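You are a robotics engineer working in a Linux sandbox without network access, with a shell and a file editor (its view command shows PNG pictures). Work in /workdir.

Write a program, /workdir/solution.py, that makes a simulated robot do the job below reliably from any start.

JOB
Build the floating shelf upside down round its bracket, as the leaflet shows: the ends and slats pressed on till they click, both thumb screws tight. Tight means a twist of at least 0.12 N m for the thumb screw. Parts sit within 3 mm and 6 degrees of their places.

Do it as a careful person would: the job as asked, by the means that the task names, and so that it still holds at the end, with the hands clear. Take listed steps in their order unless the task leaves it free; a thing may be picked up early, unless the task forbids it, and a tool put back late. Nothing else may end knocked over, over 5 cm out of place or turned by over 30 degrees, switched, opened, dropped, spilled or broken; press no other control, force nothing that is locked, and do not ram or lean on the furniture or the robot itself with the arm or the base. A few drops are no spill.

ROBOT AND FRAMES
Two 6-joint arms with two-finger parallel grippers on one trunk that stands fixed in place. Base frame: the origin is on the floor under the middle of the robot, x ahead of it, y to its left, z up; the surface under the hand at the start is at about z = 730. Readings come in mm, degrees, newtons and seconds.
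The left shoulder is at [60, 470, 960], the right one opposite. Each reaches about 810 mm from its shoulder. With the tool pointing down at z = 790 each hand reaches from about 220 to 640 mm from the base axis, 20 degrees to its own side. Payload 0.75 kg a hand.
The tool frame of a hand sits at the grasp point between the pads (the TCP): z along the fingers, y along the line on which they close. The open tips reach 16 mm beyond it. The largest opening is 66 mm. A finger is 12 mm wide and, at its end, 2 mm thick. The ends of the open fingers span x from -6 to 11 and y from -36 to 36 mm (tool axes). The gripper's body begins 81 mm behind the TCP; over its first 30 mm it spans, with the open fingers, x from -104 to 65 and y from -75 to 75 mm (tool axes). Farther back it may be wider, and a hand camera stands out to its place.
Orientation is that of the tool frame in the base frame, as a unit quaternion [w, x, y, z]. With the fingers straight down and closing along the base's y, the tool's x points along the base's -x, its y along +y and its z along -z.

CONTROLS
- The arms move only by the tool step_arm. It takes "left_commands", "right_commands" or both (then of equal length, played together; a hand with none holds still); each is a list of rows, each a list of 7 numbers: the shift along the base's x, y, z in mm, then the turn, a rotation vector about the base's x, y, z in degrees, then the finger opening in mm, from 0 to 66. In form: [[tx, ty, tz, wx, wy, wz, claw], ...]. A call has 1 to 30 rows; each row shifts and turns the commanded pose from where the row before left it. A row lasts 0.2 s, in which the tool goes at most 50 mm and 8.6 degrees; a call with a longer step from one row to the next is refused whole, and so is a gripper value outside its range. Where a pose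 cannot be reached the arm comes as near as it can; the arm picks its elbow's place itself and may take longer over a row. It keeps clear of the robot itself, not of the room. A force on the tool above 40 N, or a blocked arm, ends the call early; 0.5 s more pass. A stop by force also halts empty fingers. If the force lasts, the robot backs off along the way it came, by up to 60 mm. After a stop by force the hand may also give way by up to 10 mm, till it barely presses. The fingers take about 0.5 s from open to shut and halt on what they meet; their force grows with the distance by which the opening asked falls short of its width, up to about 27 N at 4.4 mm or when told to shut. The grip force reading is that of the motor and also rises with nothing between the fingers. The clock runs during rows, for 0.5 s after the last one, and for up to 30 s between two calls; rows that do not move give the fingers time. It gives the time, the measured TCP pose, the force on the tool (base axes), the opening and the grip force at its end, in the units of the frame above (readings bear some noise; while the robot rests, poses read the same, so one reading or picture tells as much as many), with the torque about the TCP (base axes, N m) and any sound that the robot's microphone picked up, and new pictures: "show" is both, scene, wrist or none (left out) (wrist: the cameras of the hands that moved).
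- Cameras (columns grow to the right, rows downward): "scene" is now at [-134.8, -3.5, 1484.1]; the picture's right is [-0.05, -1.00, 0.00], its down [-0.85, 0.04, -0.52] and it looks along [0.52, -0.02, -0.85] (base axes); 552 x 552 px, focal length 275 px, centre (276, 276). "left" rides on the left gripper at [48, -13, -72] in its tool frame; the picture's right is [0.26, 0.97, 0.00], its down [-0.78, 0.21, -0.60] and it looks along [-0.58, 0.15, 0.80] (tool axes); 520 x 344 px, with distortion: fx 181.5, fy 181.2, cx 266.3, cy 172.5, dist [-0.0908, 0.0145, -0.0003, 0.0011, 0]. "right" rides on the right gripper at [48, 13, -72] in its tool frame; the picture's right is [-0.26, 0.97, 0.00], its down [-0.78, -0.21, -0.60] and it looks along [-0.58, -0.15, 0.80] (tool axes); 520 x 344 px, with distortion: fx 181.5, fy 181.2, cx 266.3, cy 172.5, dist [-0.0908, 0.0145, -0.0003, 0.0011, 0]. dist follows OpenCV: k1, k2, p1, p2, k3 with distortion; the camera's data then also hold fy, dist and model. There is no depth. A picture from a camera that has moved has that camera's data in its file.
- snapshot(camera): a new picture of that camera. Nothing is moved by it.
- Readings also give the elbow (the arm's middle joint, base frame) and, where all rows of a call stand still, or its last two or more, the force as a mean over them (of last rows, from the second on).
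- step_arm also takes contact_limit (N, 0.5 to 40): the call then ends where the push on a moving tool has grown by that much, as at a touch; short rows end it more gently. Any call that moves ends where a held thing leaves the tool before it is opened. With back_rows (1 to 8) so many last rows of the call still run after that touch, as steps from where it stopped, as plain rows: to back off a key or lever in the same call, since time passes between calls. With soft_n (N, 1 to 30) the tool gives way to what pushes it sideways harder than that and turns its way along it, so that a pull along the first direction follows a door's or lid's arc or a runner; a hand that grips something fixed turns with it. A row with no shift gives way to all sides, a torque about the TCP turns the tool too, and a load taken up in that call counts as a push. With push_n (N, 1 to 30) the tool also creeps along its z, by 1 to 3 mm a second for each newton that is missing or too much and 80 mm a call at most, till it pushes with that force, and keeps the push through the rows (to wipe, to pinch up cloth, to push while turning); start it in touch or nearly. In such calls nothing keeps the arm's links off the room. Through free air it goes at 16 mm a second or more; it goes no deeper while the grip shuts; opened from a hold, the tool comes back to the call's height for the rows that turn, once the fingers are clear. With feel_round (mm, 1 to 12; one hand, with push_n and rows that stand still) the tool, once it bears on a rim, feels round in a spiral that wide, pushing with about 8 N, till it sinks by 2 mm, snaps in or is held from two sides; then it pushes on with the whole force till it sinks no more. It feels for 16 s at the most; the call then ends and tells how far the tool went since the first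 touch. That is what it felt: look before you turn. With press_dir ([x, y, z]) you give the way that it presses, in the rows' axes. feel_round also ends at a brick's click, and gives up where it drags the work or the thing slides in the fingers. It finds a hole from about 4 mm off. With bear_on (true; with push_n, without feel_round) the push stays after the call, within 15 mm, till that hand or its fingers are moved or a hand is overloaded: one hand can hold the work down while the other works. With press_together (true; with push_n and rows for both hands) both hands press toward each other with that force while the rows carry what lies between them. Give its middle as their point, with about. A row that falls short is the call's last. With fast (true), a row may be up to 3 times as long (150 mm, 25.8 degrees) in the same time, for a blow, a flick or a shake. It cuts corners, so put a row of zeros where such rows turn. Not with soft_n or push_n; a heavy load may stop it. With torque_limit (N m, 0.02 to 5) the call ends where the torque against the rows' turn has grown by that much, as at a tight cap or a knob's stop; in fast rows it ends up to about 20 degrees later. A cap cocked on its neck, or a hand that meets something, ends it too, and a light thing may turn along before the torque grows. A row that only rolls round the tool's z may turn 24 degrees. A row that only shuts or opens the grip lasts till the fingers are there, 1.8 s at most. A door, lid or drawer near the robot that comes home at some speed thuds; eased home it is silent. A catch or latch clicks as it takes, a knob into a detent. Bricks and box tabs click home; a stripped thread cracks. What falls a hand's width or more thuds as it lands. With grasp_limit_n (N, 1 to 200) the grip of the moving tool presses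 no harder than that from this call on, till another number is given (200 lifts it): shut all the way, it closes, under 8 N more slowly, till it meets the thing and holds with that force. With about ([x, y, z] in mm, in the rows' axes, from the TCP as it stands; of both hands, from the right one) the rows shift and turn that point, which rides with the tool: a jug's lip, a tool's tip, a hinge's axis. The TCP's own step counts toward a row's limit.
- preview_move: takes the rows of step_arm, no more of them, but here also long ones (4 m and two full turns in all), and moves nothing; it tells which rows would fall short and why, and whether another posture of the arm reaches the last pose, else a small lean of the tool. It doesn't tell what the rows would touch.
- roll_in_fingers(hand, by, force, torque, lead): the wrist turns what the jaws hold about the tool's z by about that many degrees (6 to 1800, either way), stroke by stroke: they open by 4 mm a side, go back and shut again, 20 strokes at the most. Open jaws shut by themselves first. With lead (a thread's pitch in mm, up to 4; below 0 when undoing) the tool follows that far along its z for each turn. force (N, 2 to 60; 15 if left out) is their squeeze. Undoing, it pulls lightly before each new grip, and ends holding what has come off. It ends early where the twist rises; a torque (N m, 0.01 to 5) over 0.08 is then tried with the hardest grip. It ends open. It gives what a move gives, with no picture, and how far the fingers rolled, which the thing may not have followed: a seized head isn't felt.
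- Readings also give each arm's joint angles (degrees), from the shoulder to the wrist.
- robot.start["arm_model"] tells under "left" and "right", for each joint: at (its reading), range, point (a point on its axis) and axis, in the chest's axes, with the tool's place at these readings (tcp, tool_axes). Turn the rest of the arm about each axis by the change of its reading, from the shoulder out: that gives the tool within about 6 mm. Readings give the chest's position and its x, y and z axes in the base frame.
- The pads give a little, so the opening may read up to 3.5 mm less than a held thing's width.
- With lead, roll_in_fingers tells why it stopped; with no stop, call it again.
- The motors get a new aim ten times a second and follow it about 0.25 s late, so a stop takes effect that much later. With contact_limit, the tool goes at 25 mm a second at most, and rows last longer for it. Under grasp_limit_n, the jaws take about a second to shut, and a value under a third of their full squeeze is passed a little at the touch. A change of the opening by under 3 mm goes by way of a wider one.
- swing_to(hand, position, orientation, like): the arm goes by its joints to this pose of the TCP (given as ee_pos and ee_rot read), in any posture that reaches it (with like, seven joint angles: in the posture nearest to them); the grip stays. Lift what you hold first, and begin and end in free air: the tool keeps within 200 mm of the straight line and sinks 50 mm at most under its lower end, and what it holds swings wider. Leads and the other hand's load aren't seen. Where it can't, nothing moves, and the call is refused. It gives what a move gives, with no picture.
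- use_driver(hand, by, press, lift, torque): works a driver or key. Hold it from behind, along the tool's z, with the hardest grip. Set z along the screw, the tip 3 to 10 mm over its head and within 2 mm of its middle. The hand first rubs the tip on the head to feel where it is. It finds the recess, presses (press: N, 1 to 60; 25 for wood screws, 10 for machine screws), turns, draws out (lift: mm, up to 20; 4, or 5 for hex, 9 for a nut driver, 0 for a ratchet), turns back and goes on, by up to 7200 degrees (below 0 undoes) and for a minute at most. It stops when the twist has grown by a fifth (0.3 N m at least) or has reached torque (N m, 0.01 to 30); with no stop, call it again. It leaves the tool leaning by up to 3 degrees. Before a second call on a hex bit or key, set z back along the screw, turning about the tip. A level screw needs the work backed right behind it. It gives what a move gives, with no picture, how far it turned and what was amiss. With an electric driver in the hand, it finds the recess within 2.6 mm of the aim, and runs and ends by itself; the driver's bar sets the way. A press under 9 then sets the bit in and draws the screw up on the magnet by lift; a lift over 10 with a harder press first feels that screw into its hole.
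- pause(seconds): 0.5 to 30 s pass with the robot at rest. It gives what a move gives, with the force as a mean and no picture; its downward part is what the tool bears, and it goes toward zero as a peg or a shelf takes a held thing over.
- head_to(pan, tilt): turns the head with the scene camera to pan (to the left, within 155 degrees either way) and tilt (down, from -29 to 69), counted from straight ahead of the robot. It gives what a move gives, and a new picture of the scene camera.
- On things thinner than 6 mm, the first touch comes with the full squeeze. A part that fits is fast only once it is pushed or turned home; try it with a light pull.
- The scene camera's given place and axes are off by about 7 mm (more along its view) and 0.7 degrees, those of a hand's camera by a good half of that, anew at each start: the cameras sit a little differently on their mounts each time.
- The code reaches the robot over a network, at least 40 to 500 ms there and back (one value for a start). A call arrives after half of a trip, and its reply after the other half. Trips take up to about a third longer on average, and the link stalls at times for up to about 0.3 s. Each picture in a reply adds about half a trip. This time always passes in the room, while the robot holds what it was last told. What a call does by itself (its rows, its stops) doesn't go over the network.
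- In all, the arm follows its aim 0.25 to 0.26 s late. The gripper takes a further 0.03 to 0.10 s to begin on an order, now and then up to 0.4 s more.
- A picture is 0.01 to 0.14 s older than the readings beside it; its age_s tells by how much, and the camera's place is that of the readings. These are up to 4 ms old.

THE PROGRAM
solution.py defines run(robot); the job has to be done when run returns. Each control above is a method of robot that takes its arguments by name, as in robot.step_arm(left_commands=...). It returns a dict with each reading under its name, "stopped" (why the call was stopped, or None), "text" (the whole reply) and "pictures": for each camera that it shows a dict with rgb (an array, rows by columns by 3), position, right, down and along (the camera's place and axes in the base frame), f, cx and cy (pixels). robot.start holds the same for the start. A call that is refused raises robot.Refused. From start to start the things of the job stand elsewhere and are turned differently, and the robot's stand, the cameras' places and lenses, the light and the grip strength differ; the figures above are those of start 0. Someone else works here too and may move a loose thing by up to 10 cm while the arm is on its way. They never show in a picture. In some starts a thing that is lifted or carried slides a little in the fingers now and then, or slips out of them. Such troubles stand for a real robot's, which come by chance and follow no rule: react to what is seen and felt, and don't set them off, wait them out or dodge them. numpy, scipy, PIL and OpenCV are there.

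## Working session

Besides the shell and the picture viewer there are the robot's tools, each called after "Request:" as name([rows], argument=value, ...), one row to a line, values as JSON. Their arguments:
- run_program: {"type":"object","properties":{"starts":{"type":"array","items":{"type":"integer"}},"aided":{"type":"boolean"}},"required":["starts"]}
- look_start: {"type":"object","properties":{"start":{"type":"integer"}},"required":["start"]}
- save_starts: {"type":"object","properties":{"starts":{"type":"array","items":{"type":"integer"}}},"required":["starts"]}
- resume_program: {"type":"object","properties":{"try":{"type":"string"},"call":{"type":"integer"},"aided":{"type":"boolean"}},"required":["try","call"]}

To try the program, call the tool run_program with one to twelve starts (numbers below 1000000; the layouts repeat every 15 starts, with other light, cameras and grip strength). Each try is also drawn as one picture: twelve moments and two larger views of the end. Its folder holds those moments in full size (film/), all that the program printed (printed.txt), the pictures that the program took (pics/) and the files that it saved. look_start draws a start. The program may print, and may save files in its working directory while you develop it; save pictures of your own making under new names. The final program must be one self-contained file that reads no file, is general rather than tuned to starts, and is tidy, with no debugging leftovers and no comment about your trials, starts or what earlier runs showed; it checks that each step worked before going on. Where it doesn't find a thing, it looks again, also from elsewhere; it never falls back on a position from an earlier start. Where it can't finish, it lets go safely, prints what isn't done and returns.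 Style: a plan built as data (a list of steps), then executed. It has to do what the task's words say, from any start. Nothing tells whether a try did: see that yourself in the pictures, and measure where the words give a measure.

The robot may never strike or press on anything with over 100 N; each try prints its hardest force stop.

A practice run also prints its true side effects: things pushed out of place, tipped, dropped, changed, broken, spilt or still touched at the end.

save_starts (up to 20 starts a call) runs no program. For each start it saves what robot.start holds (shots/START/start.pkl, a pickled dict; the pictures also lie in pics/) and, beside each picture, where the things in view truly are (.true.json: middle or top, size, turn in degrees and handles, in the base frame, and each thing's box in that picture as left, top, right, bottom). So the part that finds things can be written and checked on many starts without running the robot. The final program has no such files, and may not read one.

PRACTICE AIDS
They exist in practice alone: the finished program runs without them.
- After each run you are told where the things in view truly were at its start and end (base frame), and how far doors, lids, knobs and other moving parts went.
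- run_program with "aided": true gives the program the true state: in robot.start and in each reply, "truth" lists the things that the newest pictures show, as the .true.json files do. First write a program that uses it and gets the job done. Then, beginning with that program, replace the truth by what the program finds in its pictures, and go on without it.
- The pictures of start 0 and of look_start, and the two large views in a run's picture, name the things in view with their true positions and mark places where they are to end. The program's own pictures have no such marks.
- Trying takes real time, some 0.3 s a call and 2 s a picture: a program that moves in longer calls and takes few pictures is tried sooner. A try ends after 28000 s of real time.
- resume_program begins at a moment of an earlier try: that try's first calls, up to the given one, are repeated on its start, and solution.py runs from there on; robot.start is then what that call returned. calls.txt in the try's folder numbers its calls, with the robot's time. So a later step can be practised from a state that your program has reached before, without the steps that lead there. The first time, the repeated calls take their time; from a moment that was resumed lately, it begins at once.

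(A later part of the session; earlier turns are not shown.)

```bash
cd /workdir; cat src/a_math.py src/b_shapes.py src/c_parts.py
```

```text
"""Builds the floating shelf upside down round its bracket.

Lengths are in mm and angles in degrees. A pose is a 4 x 4 matrix. Things are found by
fitting edge models to the pictures, and the same fits correct the arms' readings.
"""
import collections
import copy
import functools
import itertools
import re

import cv2
import numpy as np
from scipy.linalg import block_diag
from scipy.spatial import ConvexHull
from scipy.spatial.transform import Rotation

# ---------------------------------------------------------------- poses

X, Y, Z = np.eye(3)


def pose(rotation=None, place=(0, 0, 0)):
    result = np.eye(4)
    result[:3, 3] = place
    if rotation is not None:
        result[:3, :3] = rotation
    return result


def shift(x=0.0, y=0.0, z=0.0):
    return pose(None, (x, y, z))


def rotation_of(vector):
    """The rotation matrix of a rotation vector."""
    x, y, z = np.radians(vector)
    angle = np.sqrt(x * x + y * y + z * z) + 1e-12
    k = np.array([[0, -z, y], [z, 0, -x], [-y, x, 0]]) / angle
    return np.eye(3) + np.sin(angle) * k + (1 - np.cos(angle)) * k @ k


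def vector_of(matrix):
    return Rotation.from_matrix(matrix[:3, :3]).as_rotvec(degrees=True)


def turn(axis, angle):
    return pose(rotation_of(axis * angle))


def inverse(a):
    return pose(a[:3, :3].T, -a[:3, :3].T @ a[:3, 3])


def carry(a, points):
    return np.asarray(points, float) @ a[:3, :3].T + a[:3, 3]


def twist(step):
    return pose(rotation_of(step[3:]), step[:3])


def gap(a, b):
    """The shift and turn, in a's own axes, that lead from pose a to pose b."""
    step = inverse(a) @ b
    return np.r_[step[:3, 3], vector_of(step)]


def moved(a, step):
    """Pose a shifted along the base's axes."""
    return pose(None, step) @ a


def norm(v):
    return np.linalg.norm(v, axis=-1)


def unit(v):
    return v / (norm(v)[..., None] + 1e-12)


def heading(a):
    return np.degrees(np.arctan2(a[1, 0], a[0, 0]))


def tilt(a):
    """The angle between a pose's z axis and the vertical."""
    return np.degrees(np.arccos(a[..., 2, 2].clip(-1, 1)))


def between(a, b, share):
    """The pose at that share of the straight way from a to b."""
    return a @ twist(gap(a, b) * share)


def squared(matrix):
    """The rotation nearest to a matrix."""
    u, _, v = np.linalg.svd(matrix)
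    return u @ v


class Link:
    """A pose that a fit may change. A chain of links places a thing or a camera."""

    def __init__(self, value):
        self.value = np.array(value, float)


def end_of(chain):
    result = np.eye(4)
    for link in chain:
        result = result @ link.value
    return result


# ---------------------------------------------------------------- shapes

EDGE_STEP = 2.0


def corners(box):
    return np.array(list(itertools.product(box[0:2], box[2:4], box[4:6])), float)


def ring(x, y, z, radius, count=16):
    angles = np.arange(count) * 2 * np.pi / count
    return np.c_[x + radius * np.cos(angles), y + radius * np.sin(angles), np.full(count, z)]


def outline(points):
    return list(zip(points, np.roll(points, -1, 0)))


def carve(boxes, cuts):
    """The edges and the filled cells of a union of boxes less some other boxes."""
    every = np.array(list(boxes) + list(cuts), float)
    ticks = [np.unique(every[:, 2 * k:2 * k + 2]) for k in range(3)]
    middles = np.stack(np.meshgrid(*[(t[1:] + t[:-1]) / 2 for t in ticks], indexing="ij"), -1)
    inside = [((middles > box[::2]) & (middles < box[1::2])).all(-1) for box in every]
    filled = np.any(inside[:len(boxes)], 0) & ~np.any(inside[len(boxes):], 0)
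    edges = []
    for k in range(3):
        u, v = [axis for axis in range(3) if axis != k]
        cells = np.pad(np.moveaxis(filled, k, 2), 1).astype(int)
        creased = (cells[1:, 1:] + cells[:-1, 1:] + cells[1:, :-1] + cells[:-1, :-1]) % 2
        changes = np.diff(creased, axis=2)
        for (i, j, first), (_, _, last) in zip(np.argwhere(changes > 0), np.argwhere(changes < 0)):
            ends = np.zeros((2, 3))
            ends[:, u], ends[:, v], ends[:, k] = ticks[u][i], ticks[v][j], ticks[k][[first, last]]
            edges.append(ends)
    solids, left = [], filled.copy()
    while left.any():
        low = np.argwhere(left)[0]
        high = low + 1
        for k in range(3):
            while high[k] < filled.shape[k]:
                wider = high + np.eye(3, dtype=int)[k]
                if not filled[tuple(map(slice, low, wider))].all():
                    break
                high = wider
        left[tuple(map(slice, low, high))] = False
        solids.append([ticks[k][i] for k in range(3) for i in (low[k], high[k])])
    return edges, solids


class Shape:
    """Edges to look for, and convex solids that hide edges and stand in the way.

    Boxes and cuts are (x0, x1, y0, y1, z0, z1), pins (x, y, radius, z0, z1), holes
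    (x, y, z, radius), lines pairs of points and hulls lists of points.
    """

    def __init__(self, boxes=(), cuts=(), pins=(), holes=(), lines=(), hulls=()):
        edges, cells = carve(boxes, cuts) if boxes else ([], [])
        edges += list(lines)
        hulls = [np.array(hull, float) for hull in hulls] + [corners(cell) for cell in cells]
        for x, y, radius, low, high in pins:
            hulls.append(np.r_[ring(x, y, low, radius), ring(x, y, high, radius)])
            edges += outline(ring(x, y, low, radius)) + outline(ring(x, y, high, radius))
        for hole in holes:
            edges += outline(ring(*hole, 12))
        self.pins, self.edges, self.hulls = pins, np.array(edges, float).reshape(-1, 2, 3), hulls
        self.points, self.steps, self.owners = self.sample(self.edges)
        self.corners = np.concatenate(hulls)
        self.low, self.high = self.corners.min(0), self.corners.max(0)
        faces = [np.unique(ConvexHull(hull).equations.round(6), axis=0) for hull in hulls]
        most = max(map(len, faces))
        self.planes = np.array([np.resize(face, (most, 4)) for face in faces], np.float32)

    def surround(self, margin):
        """A box that leaves a margin round the shape."""
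        return Shape([np.c_[self.low - margin, self.high + margin].ravel()])

    @staticmethod
    def sample(edges):
        spans = edges[:, 1] - edges[:, 0]
        counts = np.maximum(1, np.round(norm(spans) / EDGE_STEP)).astype(int)
        which = np.repeat(np.arange(len(edges)), counts)
        place = np.arange(counts.sum()) - np.repeat(np.cumsum(counts) - counts, counts) + 0.5
        steps = (spans / counts[:, None])[which]
        return edges[which, 0] + steps * place[:, None], steps, which

    def marks(self, eye):
        """Points on the edges and on the pins' outlines as seen from eye, their steps and their edges."""
        if not self.pins:
            return self.points, self.steps, self.owners
        sides = []
        for x, y, radius, low, high in self.pins:
            away = eye[:2] - (x, y)
            spread = np.arccos(min(1.0, radius / (norm(away) + 1e-9)))
            for angle in np.arctan2(away[1], away[0]) + np.array([spread, -spread]):
                u, v = x + radius * np.cos(angle), y + radius * np.sin(angle)
                sides.append([(u, v, low), (u, v, high)])
        points, steps, owners = self.sample(np.array(sides))
        return np.r_[self.points, points], np.r_[self.steps, steps], np.r_[self.owners, owners + len(self.edges)]

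    def hides(self, eye, points, grow=-0.1):
        """Whether the shape lies between the eye and each of the points."""
        rays = points - eye + 1e-9
        first, second = (self.low - 2 - eye) / rays, (self.high + 2 - eye) / rays
        result = (np.minimum(first, second).max(1).clip(0) < np.maximum(first, second).min(1).clip(None, 1))
        if result.any():
            normals = self.planes[..., :3]
            start = normals @ eye.astype(np.float32) + self.planes[..., 3] - grow
            rate = np.tensordot(rays[result].astype(np.float32), normals, (1, 2))
            crossing = -start / np.where(rate == 0, 1e-9, rate)
            enter = np.where(rate < 0, crossing, 0).max(2).clip(0)
            leave = np.where(rate >= 0, crossing, 1).min(2).clip(None, 1)
            result[result] = (enter < leave).any(1)
        return result

    def clearance(self, points):
        """A lower bound of each point's distance from the shape, below zero inside it."""
        result = np.maximum(self.low - points, points - self.high).max(1)
        near = result < 25
        if near.any():
            heights = np.tensordot(points[near].astype(np.float32), self.planes[..., :3], (1, 2))
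            result[near] = (heights + self.planes[..., 3]).max(2).min(1)
        return result


# ---------------------------------------------------------------- the parts
# Each part's origin is the middle of its foot, with x along its length and z up. The panel,
# the bracket and the board have y along their length and x away from the robot.

TABLE_Z, BOARD_Z = 730.0, 739.0
BLOCK_DEPTH, THREAD_START, THREAD_END = 20.0, 14.0, 20.0
GROOVES, DOWELS, ARMS = (-60, 0, 60), (-163, 163), (-110, 110)

FITTINGS = [(128, 160, 265, 385, 0, 24), (-82, -72, -130, 130, 0, 8.5), (-115, -105, -388, -198, 0, 12),
            (105, 115, -388, -198, 0, 12)]
BLOCK_HOLES = [(144, y, 24) for y in (295, 355)]
BOARD, STOCKED = (Shape([(-175, 175, -400, 400, -9, 0), *FITTINGS, *slats], holes=[(*at, 3.5) for at in BLOCK_HOLES])
                  for slats in ([], [(-170, 170, y - 27.5, y + 27.5, 12, 18) for y in (-248, -338)]))
PANEL = Shape([(-60, 60, -170, 170, 0, 10), (52, 60, -170, 170, 10, 48)],
              [(-52.4, 44.4, y - 6.35, y + 6.35, 5, 11) for y in GROOVES],
              pins=[(x, y, 3, 10, 16) for x in (-39, 31) for y in DOWELS])
RIB = Shape([(-48, 48, -6, 6, 0, 37)], [(-6.5, 6.5, -7, 7, 21, 38)])
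SPAR = Shape([(-150, 150, -6, 6, 0, 32)], [(x - 6.6, x + 6.6, -7, 7, -1, 17.7) for x in GROOVES]
             + [(x - 8.4, x + 8.4, -7, 7, 8.2, 25) for x in ARMS])
END = Shape([(-55.6, 55.6, -7, 7, 0, 32)], pins=[(x, 0, 3, 32, 36.5) for x in (-28, 28)])
BRACKET = Shape([(-50, -46, -152, 152, 0, 31)] + [(-46, 50, y - 7.5, y + 7.5, 8.5, 23.5) for y in ARMS],
                holes=[(-23.5, y, 23.5, 4.2) for y in ARMS])
SLAT = Shape([(-170, 170, -27.5, 27.5, 0, 6)], holes=[(x, 0, 6, 3.3) for x in DOWELS])
DRILLED = Shape([(-170, 170, -27.5, 27.5, 0, 6)],
                holes=[(x, 0, 6, 3.3) for x in DOWELS] + [(x, 0, 6, r) for x in ARMS for r in (3, 6.5)])
SCREW = Shape(pins=[(0, 0, 2.5, 0, 20), (0, 0, 11.2, 20, 31)])
KIT = [("panel", PANEL, 1), ("rib", RIB, 3), ("spar", SPAR, 1), ("end", END, 2), ("bracket", BRACKET, 1),
       ("plain slat", SLAT, 1), ("drilled slat", DRILLED, 1), ("thumb screw", SCREW, 2)]

# A finger's own axes are the tool's x, the tool's z, and outward from its pad.
FINGER = Shape(
    lines=[((-1.25, 16.35, 0), (-23.57, -45.66, 6.22)), ((-1.25, 16.0, 0.07), (8.3, 16.38, 0)),
           ((8.38, 16.64, 1.87), (17.84, -29.73, 22.06))],
    hulls=[[(-1.2, 16, 0.1), (8.2, 16, 0.1), (-1.2, 16, 1.8), (8.2, 16, 1.8), (-26, -53, 7), (-26, -53, 16),
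            (15, -38, 5.5), (20, -42, 26), (-12, -57, 27), (15, -57, 7)],
           np.r_[ring(21, -50, 7, 7.5, 8), ring(21, -50, 26, 7.5, 8)], corners((-16, 19.5, -82, -56, 7, 27))])


def finger_pose(side, opening):
    return pose(np.array([[1, 0, 0], [0, 0, side], [0, 1, 0]]), (0, side * opening / 2, 0))
```

```bash
cd /workdir; cat src/d_vision.py src/e_kinematics.py src/f_arm.py
```

```text
# ---------------------------------------------------------------- fitting edge models to pictures

MARK_SPACING = 4.0
EDGE_WORTH = 24.0


class Body:
    """A shape at the end of a chain of links."""

    def __init__(self, shape, chain, grow=-0.1):
        self.shape, self.chain, self.grow = shape, tuple(chain), grow

    @property
    def pose(self):
        return end_of(self.chain)


class View:
    """A picture, the chain of links that places its camera, and the bodies that it may show."""

    def __init__(self, picture, chain, bodies, fingers=()):
        self.rgb, self.chain, self.fingers = picture["rgb"], tuple(chain), list(fingers)
        self.bodies = [*bodies, *fingers]
        self.focal = np.array([picture["f"], picture.get("fy", picture["f"])])
        self.centre = np.array([picture["cx"], picture["cy"]]) - 0.5
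        self.dist = np.array(picture.get("dist", np.zeros(5)), float)
        self.size = np.array(self.rgb.shape[1::-1])
        self._slopes = None

    @property
    def pose(self):
        return end_of(self.chain)

    @property
    def slopes(self):
        """Colour gradients along x and y, and the brightness against which they count."""
        if self._slopes is None:
            image = cv2.GaussianBlur(self.rgb.astype(np.float32), (0, 0), 0.6)
            scale = 1 / (cv2.GaussianBlur(image.mean(2), (0, 0), 3) + 40)
            self._slopes = (cv2.Scharr(image, -1, 1, 0) / 32, cv2.Scharr(image, -1, 0, 1) / 32, scale)
        return self._slopes

    def project(self, local):
        """The pixels of points given in the camera's frame."""
        depth = np.maximum(local[..., 2], 1.0)
        x, y = local[..., 0] / depth, local[..., 1] / depth
        k1, k2, p1, p2, k3 = self.dist
        r2 = np.minimum(x * x + y * y, 6)
        gain = 1 + r2 * (k1 + r2 * (k2 + r2 * k3))
        return np.stack([x * gain + 2 * p1 * x * y + p2 * (r2 + 2 * x * x),
                         y * gain + p1 * (r2 + 2 * y * y) + 2 * p2 * x * y], -1) * self.focal + self.centre

    def pixels(self, points):
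        return self.project(carry(inverse(self.pose), points))

    def rays(self, pixels):
        """The directions, in the base frame, in which these pixels look."""
        matrix = np.array([[self.focal[0], 0, self.centre[0]], [0, self.focal[1], self.centre[1]], [0, 0, 1]])
        flat = cv2.undistortPoints(np.array(pixels, float).reshape(-1, 1, 2), matrix, self.dist)[:, 0]
        return unit(np.c_[flat, np.ones(len(flat))]) @ self.pose[:3, :3].T

    def sees(self, points, own=None, border=3):
        """Whether each point is in the picture with no body in front of it."""
        camera = self.pose
        local = carry(inverse(camera), points)
        pixels = self.project(local)
        seen = (local[:, 2] > 12) & (pixels > border).all(1) & (pixels < self.size - 1 - border).all(1)
        for body in self.bodies:
            if seen.any():
                back = inverse(body.pose)
                grow = -0.1 if body is own else body.grow
                seen[seen] = ~body.shape.hides(carry(back, camera[:3, 3]), carry(back, points[seen]), grow)
        return seen

    def profiles(self, pixels, normals, reach):
        """How strongly an edge runs across each normal, at each pixel's distance along it."""
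        along_x, along_y, scale = self.slopes
        offsets = np.arange(-reach, reach + 1, dtype=np.float32)
        line = (pixels[:, None] + normals[:, None] * offsets[:, None]).astype(np.float32)
        tangent = (normals[:, None, ::-1] * (-1, 1)).astype(np.float32)
        grids = [line + tangent * side for side in (-1.5, 0, 1.5)]
        gx = sum(cv2.remap(along_x, grid, None, cv2.INTER_LINEAR) for grid in grids) / 3
        gy = sum(cv2.remap(along_y, grid, None, cv2.INTER_LINEAR) for grid in grids) / 3
        nx, ny = normals[:, None, :1], normals[:, None, 1:]
        across, along = norm(gx * nx + gy * ny), norm(gy * nx - gx * ny)
        return np.maximum(across - 0.7 * along, 0), cv2.remap(scale, line, None, cv2.INTER_LINEAR)


class Marks:
    """The points on a body's edges that a view should show, and the edges found near them."""

    def __init__(self, view, body, reach, spacing=MARK_SPACING):
        self.view, self.body = view, body
        place, camera = body.pose, view.pose
        points, steps, owners = body.shape.marks(carry(inverse(place), camera[:3, 3]))
        relative = inverse(camera) @ place
        ends = [view.project(carry(relative, points + steps * side)) for side in (-0.5, 0.5)]
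        run = ends[1] - ends[0]
        keep = np.diff(np.floor(np.cumsum(np.minimum(norm(run), spacing)) / spacing + 1e-6), prepend=0) > 0
        keep[keep] = view.sees(carry(place, points[keep]), body)
        self.points, self.count, self.reach = points[keep], int(keep.sum()), reach
        if not self.count:
            return
        # The marks of one edge err together, so a long edge counts for little more than a short one.
        self.weights = 1 / (1 + np.bincount(owners[keep])[owners[keep]] * spacing / EDGE_WORTH)
        self.pixels = view.project(carry(relative, self.points))
        self.normals = unit(run[keep][:, ::-1] * (-1, 1))
        power, scale = view.profiles(self.pixels, self.normals, reach + 1)
        before, middle, after = power[:, :-2], power[:, 1:-1], power[:, 2:]
        peak = (middle > before) & (middle >= after)
        self.offsets = np.arange(-reach, reach + 1) + peak * (after - before) / (
            2 * np.maximum(2 * middle - before - after, 1e-6))
        contrast = (middle * scale[:, 1:-1]) ** 2
        self.strength = peak * contrast / (contrast + 0.045 ** 2)

    def linearise(self, columns):
        """Each mark's shift along its normal so far, and its rate for each free link."""
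        camera = self.view.pose
        world = carry(self.body.pose, self.points)
        local = carry(inverse(camera), world)
        here = self.view.project(local)
        slope = np.stack([((self.view.project(local + 0.01 * axis) - here) * self.normals).sum(1)
                          for axis in (X, Y, Z)], 1) * 100 @ camera[:3, :3].T
        rates = np.zeros((self.count, 6 * len(columns)))
        for chain, sign in ((self.body.chain, 1), (self.view.chain, -1)):
            frame = np.eye(4)
            for link in chain:
                frame = frame @ link.value
                if link in columns:
                    pull = slope @ frame[:3, :3]
                    lever = np.radians(np.cross(carry(inverse(frame), world), pull))
                    rates[:, 6 * columns[link]:6 * columns[link] + 6] += sign * np.c_[pull, lever]
        return ((here - self.pixels) * self.normals).sum(1), rates

    def match(self, position, blur):
        """The miss to the likeliest edge for each mark, and the trust in it."""
        misses = self.offsets - position[:, None]
        weights = self.strength * np.exp(-0.5 * (misses / blur) ** 2)
        rows, best = np.arange(self.count), weights.argmax(1)
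        return misses[rows, best], weights[rows, best] / (weights.sum(1) + 0.3)


def gather(views, bodies, reach, spacing=MARK_SPACING):
    found = [Marks(view, body, reach, spacing) for view in views for body in view.bodies
             if bodies is None or body in bodies]
    return [marks for marks in found if marks.count]


def agreement(views, body):
    """The share of a body's visible edge marks that lie on edges, and their number."""
    found = gather(views, [body], 2)
    hits = sum((marks.strength * np.exp(-0.5 * (marks.offsets / 1.2) ** 4)).max(1) @ marks.weights for marks in found)
    return hits / (sum(marks.weights.sum() for marks in found) + 1e-9), sum(marks.count for marks in found)


def as_matrix(spread):
    """A spread is six standard deviations, or a matrix whose columns are the likely steps."""
    spread = np.array(spread, float)
    return spread if spread.ndim == 2 else np.diag(spread)[:, spread > 0]


def seen_from(frame, spread):
    """A spread that is given in the axes of a frame, in those of the frame's parent."""
    axes = frame[:3, :3]
    lever = np.radians(np.cross(frame[:3, 3], axes.T).T)
    return np.block([[axes, lever], [np.zeros((3, 3)), axes]]) @ as_matrix(spread)


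class Fit:
    """Moves the links of spreads (link: its spread) to where the bodies' edges fit the views."""

    def __init__(self, views, bodies, spreads):
        self.views, self.bodies = views, bodies
        self.columns = {link: k for k, link in enumerate(spreads)}
        self.priors = {link: link.value for link in spreads}
        self.scale = block_diag(*map(as_matrix, spreads.values()))
        self.guess = np.zeros(self.scale.shape[1])
        self.covariance = np.eye(len(self.guess))

    def adopt(self, guess):
        self.guess = guess
        for link, step in zip(self.columns, (self.scale @ guess).reshape(-1, 6)):
            link.value = self.priors[link] @ twist(step)

    def undo(self):
        self.adopt(np.zeros(len(self.guess)))

    def doubt(self, link):
        """The covariance that is left for a link."""
        scale = self.scale[6 * self.columns[link]:][:6]
        return scale @ self.covariance @ scale.T

    def seek(self, links=None, bodies=None, rounds=7, tries=1200):
        """A random search that narrows down from round to round, for some links by some bodies."""
        bodies = bodies or self.bodies
        found = gather(self.views, bodies, 1, 6)
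        if not found:
            return self
        chosen = np.repeat([link in (links or self.columns) for link in self.columns], 6)
        chosen = np.eye(len(self.guess))[:, self.scale[chosen].any(0)]
        rates = np.concatenate([marks.linearise(self.columns)[1] for marks in found]) @ self.scale @ chosen
        reach = int(np.clip(3 * np.percentile(norm(rates), 80), 4, 45))
        peaks = np.zeros((len(rates), 4 * reach + 5), np.float32)
        row = 0
        for marks in gather(self.views, bodies, reach, 6):
            cells = np.round(2 * (marks.offsets + reach + 1)).astype(int)
            np.add.at(peaks, (row + np.arange(marks.count)[:, None], cells), marks.strength)
            row += marks.count
        keep = np.unique(np.linspace(0, len(rates) - 1, 500).astype(int))
        rates, peaks = rates[keep].astype(np.float32), peaks[keep]
        weights = np.concatenate([marks.weights for marks in found]).astype(np.float32)
        total, weights = weights.sum(), weights[keep] / weights[keep].sum()
        starts, free = np.arange(len(peaks)) * peaks.shape[1], chosen.shape[1]
        random = np.random.default_rng(0)
        guesses = np.r_[np.zeros((1, free)), random.normal(size=(3 * tries, free)) * 1.2]
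        for blur in np.geomspace(max(reach / 9, 1.2), 0.9, rounds):
            kernel = cv2.getGaussianKernel(2 * int(6 * blur) + 1, 2 * blur).astype(np.float32)
            field = cv2.filter2D(peaks, -1, kernel.T / kernel.max(), borderType=cv2.BORDER_CONSTANT)
            field = field / (1 + 0.5 * field)
            field -= 0.6 * cv2.blur(field, (int(16 * blur) | 1, 1))
            cells = (2 * (guesses.astype(np.float32) @ rates.T + reach + 1) + 0.5).astype(int)
            scores = field.ravel()[cells.clip(0, peaks.shape[1] - 1) + starts] @ weights
            elite = guesses[np.argsort(((guesses + self.guess @ chosen) ** 2).sum(1) / (3 * total) - scores)[:tries // 20]]
            spread = np.linalg.inv(rates.T * weights @ rates / (0.6 * blur) ** 2 + 4 * np.eye(free))
            steps = random.normal(size=(tries, free)) @ np.linalg.cholesky(spread).T
            guesses = np.r_[elite, elite[(random.random(tries) ** 2 * len(elite)).astype(int)] + steps]
        self.adopt(self.guess + chosen @ elite[0])
        return self

    def refine(self, blurs=(1.3, 0.8)):
        """Least squares on the edges nearest the marks."""
        for blur in blurs:
            found = gather(self.views, self.bodies, int(2.5 * blur + 1.5))
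            for _ in range(3):
                normal, pull = np.eye(len(self.guess)), -self.guess
                for marks in found:
                    position, rates = marks.linearise(self.columns)
                    rates = rates @ self.scale
                    miss, trust = marks.match(position, blur)
                    trust = 2 * trust * marks.weights / max(blur, 0.8) ** 2
                    normal += rates.T @ (rates * trust[:, None])
                    pull += rates.T @ (miss * trust)
                self.adopt(self.guess + np.linalg.solve(normal, pull))
        self.covariance = np.linalg.inv(normal)
        return self
# ---------------------------------------------------------------- the arms' geometry

SIDES = {"left": 1, "right": -1}
UPPER_ARM, FOREARM, HAND = np.array([59.7, 0, 300.0]), 300.0, 199.7
EASY_LOW, EASY_HIGH = np.array([-120, -60, 33, -150, 14, -165]), np.array([120, 66, 160, 150, 119, 165])
DOWN = pose(np.diag([-1.0, 1, -1]))


def shoulder(hand):
    return np.array([60.0, 470.0 * SIDES[hand], 960.0])


def skeleton(hand, joints):
    """A point on each joint's axis, those axes, and the tool's pose."""
    axes, frames, frame = [], [], np.eye(3)
    for axis, angle in zip((Z, Y, Y, Z, Y, Z), joints):
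        frame = frame @ rotation_of(axis * angle)
        axes.append(frame @ axis)
        frames.append(frame)
    base = shoulder(hand)
    elbow = base + frames[1] @ UPPER_ARM
    wrist = elbow + frames[2][:, 2] * FOREARM
    return np.array([base, base, elbow, wrist, wrist, wrist]), np.array(axes), pose(frame, wrist + frame[:, 2] * HAND)


def forward(hand, joints):
    return skeleton(hand, joints)[2]


def solve(hand, tool, near=None):
    """The joint angles for a tool pose or a stack of them, NaN where it is out of reach.

    With near, they are in the posture that is nearest to those angles.
    """
    wrist = tool[..., :3, 3] - tool[..., :3, 2] * HAND - shoulder(hand)
    span, upper = norm(wrist), norm(UPPER_ARM)
    span = np.where((span > 50) & (span < upper + FOREARM), span, np.nan)
    waist = np.arctan2(wrist[..., 1], wrist[..., 0])
    slope = np.arctan2(norm(wrist[..., :2]), wrist[..., 2])
    first = slope - np.arccos((upper ** 2 + span ** 2 - FOREARM ** 2) / (2 * upper * span))
    second = slope + np.arccos((FOREARM ** 2 + span ** 2 - upper ** 2) / (2 * FOREARM * span))
    first = first - np.arctan2(UPPER_ARM[0], UPPER_ARM[2])
    across = np.stack([-np.sin(waist), np.cos(waist), 0 * waist], -1)
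    along = np.stack([np.sin(second) * np.cos(waist), np.sin(second) * np.sin(waist), np.cos(second)], -1)
    rest = np.stack([np.cross(across, along), across, along], -2) @ tool[..., :3, :3]
    joints = np.degrees(np.stack([waist, first, second - first, np.arctan2(rest[..., 1, 2], rest[..., 0, 2]),
                                  np.arccos(rest[..., 2, 2].clip(-1, 1)),
                                  np.arctan2(rest[..., 2, 1], -rest[..., 2, 0])], -1))
    if near is None:
        return joints
    both = np.array([joints, joints * (1, 1, 1, 1, -1, 1) + (0, 0, 0, 180, 0, 180)])
    both = near + (both - near + 180) % 360 - 180
    return both[norm(both - near).argmin()]


def jacobian(hand, joints):
    """The tool's shift and turn, along the base's axes, for one degree of each joint."""
    points, axes, tool = skeleton(hand, joints)
    return np.r_[np.radians(np.cross(axes, tool[:3, 3] - points)).T, axes.T]


# ---------------------------------------------------------------- moving an arm

FULL_OPENING = 66.0
ROWS_PER_CALL = 30
PLAY = np.array([0.09, 1.1, 0.3, 0.12, 0.1, 0.06])
STIFFNESS = np.array([3000, 3900, 6000, 2700, 2700, 2000])
# How wrong the readings may be: six joint angles, the shoulder's place and tilt, and a
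# passing error at the tool that is forgotten as the arm moves on.
ERROR_SPREAD = np.array([1.3, 0.2, 0.4, 2.2, 1.6, 2.2, 14, 14, 4, 0.2, 0.25, 0.4, 0.4, 0.5, 0.1, 0.1, 0.1])
PASSING = slice(11, 17)


class Trouble(Exception):
    """A step did not work as planned."""


def tool_reading(reply, hand):
    w, x, y, z = reply[hand + "_ee_rot"]
    return pose(Rotation.from_quat([x, y, z, w]).as_matrix(), reply[hand + "_ee_pos"])


def camera_reading(picture):
    return pose(squared(np.stack([picture["right"], picture["down"], picture["along"]], 1)), picture["position"])


class Arm:
    """One arm. Poses that go in and out are true ones: the readings' errors are allowed for."""

    def __init__(self, robot, hand):
        self.robot, self.hand, self.other = robot, hand, None
        self.forget()
        self.mount = Link(inverse(tool_reading(robot.start, hand)) @ camera_reading(robot.start["pictures"][hand]))
        self.joints, self.held, self.clicks = None, None, 0
        self.reply = robot.start
        self.read(robot.start)
        self.start_afresh()
        self.command[:3, :3], self.opening = DOWN[:3, :3], FULL_OPENING

    def forget(self):
        self.errors, self.doubt = np.zeros(len(ERROR_SPREAD)), np.diag(ERROR_SPREAD ** 2)

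    def true_pose(self, joints, errors=None):
        errors = self.errors if errors is None else errors
        return self.footing(errors) @ forward(self.hand, joints + errors[:6]) @ twist(errors[PASSING])

    def footing(self, errors):
        return shift(*shoulder(self.hand)) @ twist(np.r_[errors[6:11], 0]) @ shift(*-shoulder(self.hand))

    def joints_for(self, target, near=None):
        plain = inverse(self.footing(self.errors)) @ target @ inverse(twist(self.errors[PASSING]))
        return solve(self.hand, plain, near) - self.errors[:6]

    @property
    def pose(self):
        return self.link.value

    @property
    def torque(self):
        return np.array(self.reply[self.hand + "_ft_torque"])

    def read(self, reply):
        sign = -SIDES[self.hand]
        rough = np.delete(reply[self.hand + "_joint angles"], 2) * (sign, 1, 1, sign, 1, sign)
        joints = solve(self.hand, tool_reading(reply, self.hand), rough)
        joints = rough if np.isnan(joints).any() else joints
        if self.joints is not None:
            keep = np.ones(len(ERROR_SPREAD))
            keep[PASSING] = np.exp(-norm(joints - self.joints) / 40)
            self.errors = self.errors * keep
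            self.doubt = self.doubt * np.outer(keep, keep) + np.diag(ERROR_SPREAD ** 2 * (1 - keep ** 2))
        self.joints, self.link = joints, Link(self.true_pose(joints))
        self.width, self.squeeze = reply[self.hand + "_gripper_width"], reply[self.hand + "_grip_force"]

    def call(self, control, **options):
        try:
            self.reply = getattr(self.robot, control)(**options)
        except self.robot.Refused as refusal:
            self.start_afresh()
            raise Trouble(f"a move of the {self.hand} arm was refused: {refusal}") from refusal
        self.read(self.reply)
        self.other.read(self.reply)
        self.clicks += len(re.findall(r"snap|click", "".join(re.findall(r"heard:.*", self.reply["text"]))))
        return self.reply

    def error_rates(self):
        here = self.true_pose(self.joints)
        return np.array([gap(here, self.true_pose(self.joints, self.errors + step * 0.01)) * 100
                         for step in np.eye(len(self.errors))]).T

    def spread(self):
        """How far the tool may be from where it is thought to be."""
        rates = self.error_rates()
        return np.linalg.cholesky(rates @ self.doubt @ rates.T + np.diag([0.1, 0.1, 0.1, 0.04, 0.04, 0.04]) ** 2)

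    def learn(self, doubt):
        """Takes in where a picture has put the tool's link, and the covariance left by that picture."""
        rates, spread = self.error_rates(), self.spread()
        before = spread @ spread.T
        gain = self.doubt @ rates.T @ np.linalg.inv(before)
        self.errors = self.errors + gain @ gap(self.true_pose(self.joints), self.pose)
        self.doubt = self.doubt - gain @ (before - doubt) @ gain.T

    def send(self, aims, rest=0, **options):
        """Commands these joint angles, one row each, then some rows of rest."""
        rows, sag = [], np.nan_to_num(solve(self.hand, self.command, self.aim) - self.aim)
        for self.aim in aims:
            here, last = forward(self.hand, self.aim + sag), self.command
            step = np.r_[here[:3, 3] - last[:3, 3], vector_of(here @ inverse(last))]
            rolls = not step[:3].round(1).any() and norm(np.cross(step[3:], last[:3, 2])) < 0.1
            count = int(max(norm(step[:3]) / 49, norm(step[3:]) / (23 if rolls else 8.5))) + 1
            step = np.r_[(step[:3] / count).round(1), (step[3:] / count).round(2)]
            rows += [[*map(float, step), self.opening]] * count
            self.command = pose(rotation_of(step[3:] * count) @ last[:3, :3], last[:3, 3] + step[:3] * count)
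        rows += [[0.0] * 6 + [float(self.opening)]] * rest
        for first in range(0, len(rows), ROWS_PER_CALL):
            if self.call("step_arm", **{self.hand + "_commands": rows[first:first + ROWS_PER_CALL]}, **options)["stopped"]:
                self.start_afresh()
                raise Trouble(f"the {self.hand} arm was stopped: {self.reply['stopped']}")

    def start_afresh(self):
        """Takes the commanded pose to be the measured one."""
        self.aim, self.wound, self.command = self.joints, np.zeros(6), forward(self.hand, self.joints)

    def pin_command(self):
        """In free air, makes the commanded pose exactly what it is thought to be."""
        x, y, z, w = Rotation.from_matrix(self.command[:3, :3]).as_quat()
        self.call("swing_to", hand=self.hand, position=self.command[:3, 3].tolist(), orientation=[w, x, y, z],
                  like=list(self.reply[self.hand + "_joint angles"]))

    def relax(self):
        """Eases each joint into the middle of its play, where the shaking of a roll does not move it."""
        self.send(list(np.linspace(self.aim, self.joints, 7)[1:]))

    def roll_to(self, angle, stride=20.0, **options):
        """Turns the last joint alone."""
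        angles = np.linspace(self.aim[5], angle, int(abs(angle - self.aim[5]) / stride) + 2)[1:]
        self.send([np.r_[self.aim[:5], each] for each in angles], **options)

    def follow(self, path, rest=0, push=None, **options):
        """Goes through these joint angles, leading each joint by the play that its friction takes up.

        With push, a force and a torque about the tool, the joints' springs are wound up to give it.
        """
        if np.isnan(path).any():
            raise Trouble(f"the {self.hand} arm does not reach")
        aims, lean = [], ((self.aim - self.wound - self.joints) / PLAY).clip(-1, 1)
        self.wound = np.zeros(6)
        if push is not None:
            self.wound = jacobian(self.hand, path[-1]).T @ (push * np.repeat([np.degrees(1), 1], 3)) / STIFFNESS
        start = since = self.joints
        for last, joints in zip([self.joints, *path], path):
            since = np.where((joints - last) * lean < 0, last, since)
            lean = (lean + (joints - last) / 0.15).clip(-1, 1)
            lean[1] = 1 if self.wound[1] > 0 else lean[1]
            aims.append(joints + lean * PLAY + self.wound)
        self.send(aims, rest, **options)
        if push is None:
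            slid, lead = (abs(lean) == 1) & ((self.joints - since) * lean > 0.12), self.aim - self.joints
            trust = min(0.3 + abs(self.joints - start).max() / 10, 1)
            self.aim = self.aim + trust * (np.where(slid, lean * PLAY, lead.clip(-PLAY, PLAY)) - lead)

    def through(self, tools, **options):
        """Goes through some poses, one row for each."""
        path = [self.joints]
        for tool in tools:
            path.append(self.joints_for(tool, path[-1]))
        self.follow(path[1:], **options)

    def glide(self, target, stride=8.0, **options):
        """Goes straight to a pose, by about a stride's length in each row."""
        step = gap(self.pose, target)
        count = int(max(norm(step[:3]) / stride, norm(step[3:]) / (stride / 2))) + 1
        self.through([between(self.pose, target, (k + 1) / count) for k in range(count)], **options)

    def miss(self, target, lever=50.0):
        """How far points that lie a lever's length from the tool are from where they should be."""
        step = gap(self.pose, target)
        return np.hypot(norm(step[:3]), lever * np.radians(norm(step[3:])))

    def go(self, target, within=2.5, stride=8.0, lever=50.0, tries=4):
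        """Goes straight to a pose and corrects till it is near enough. Tells whether it got there."""
        for _ in range(tries):
            if self.miss(target, lever) < within:
                break
            self.glide(target, stride, rest=int(self.miss(target) > 12))
        return self.miss(target, lever) < within

    def grip(self, opening, **options):
        self.opening = float(np.clip(opening, 0, FULL_OPENING))
        self.send([], rest=2, **options)
```

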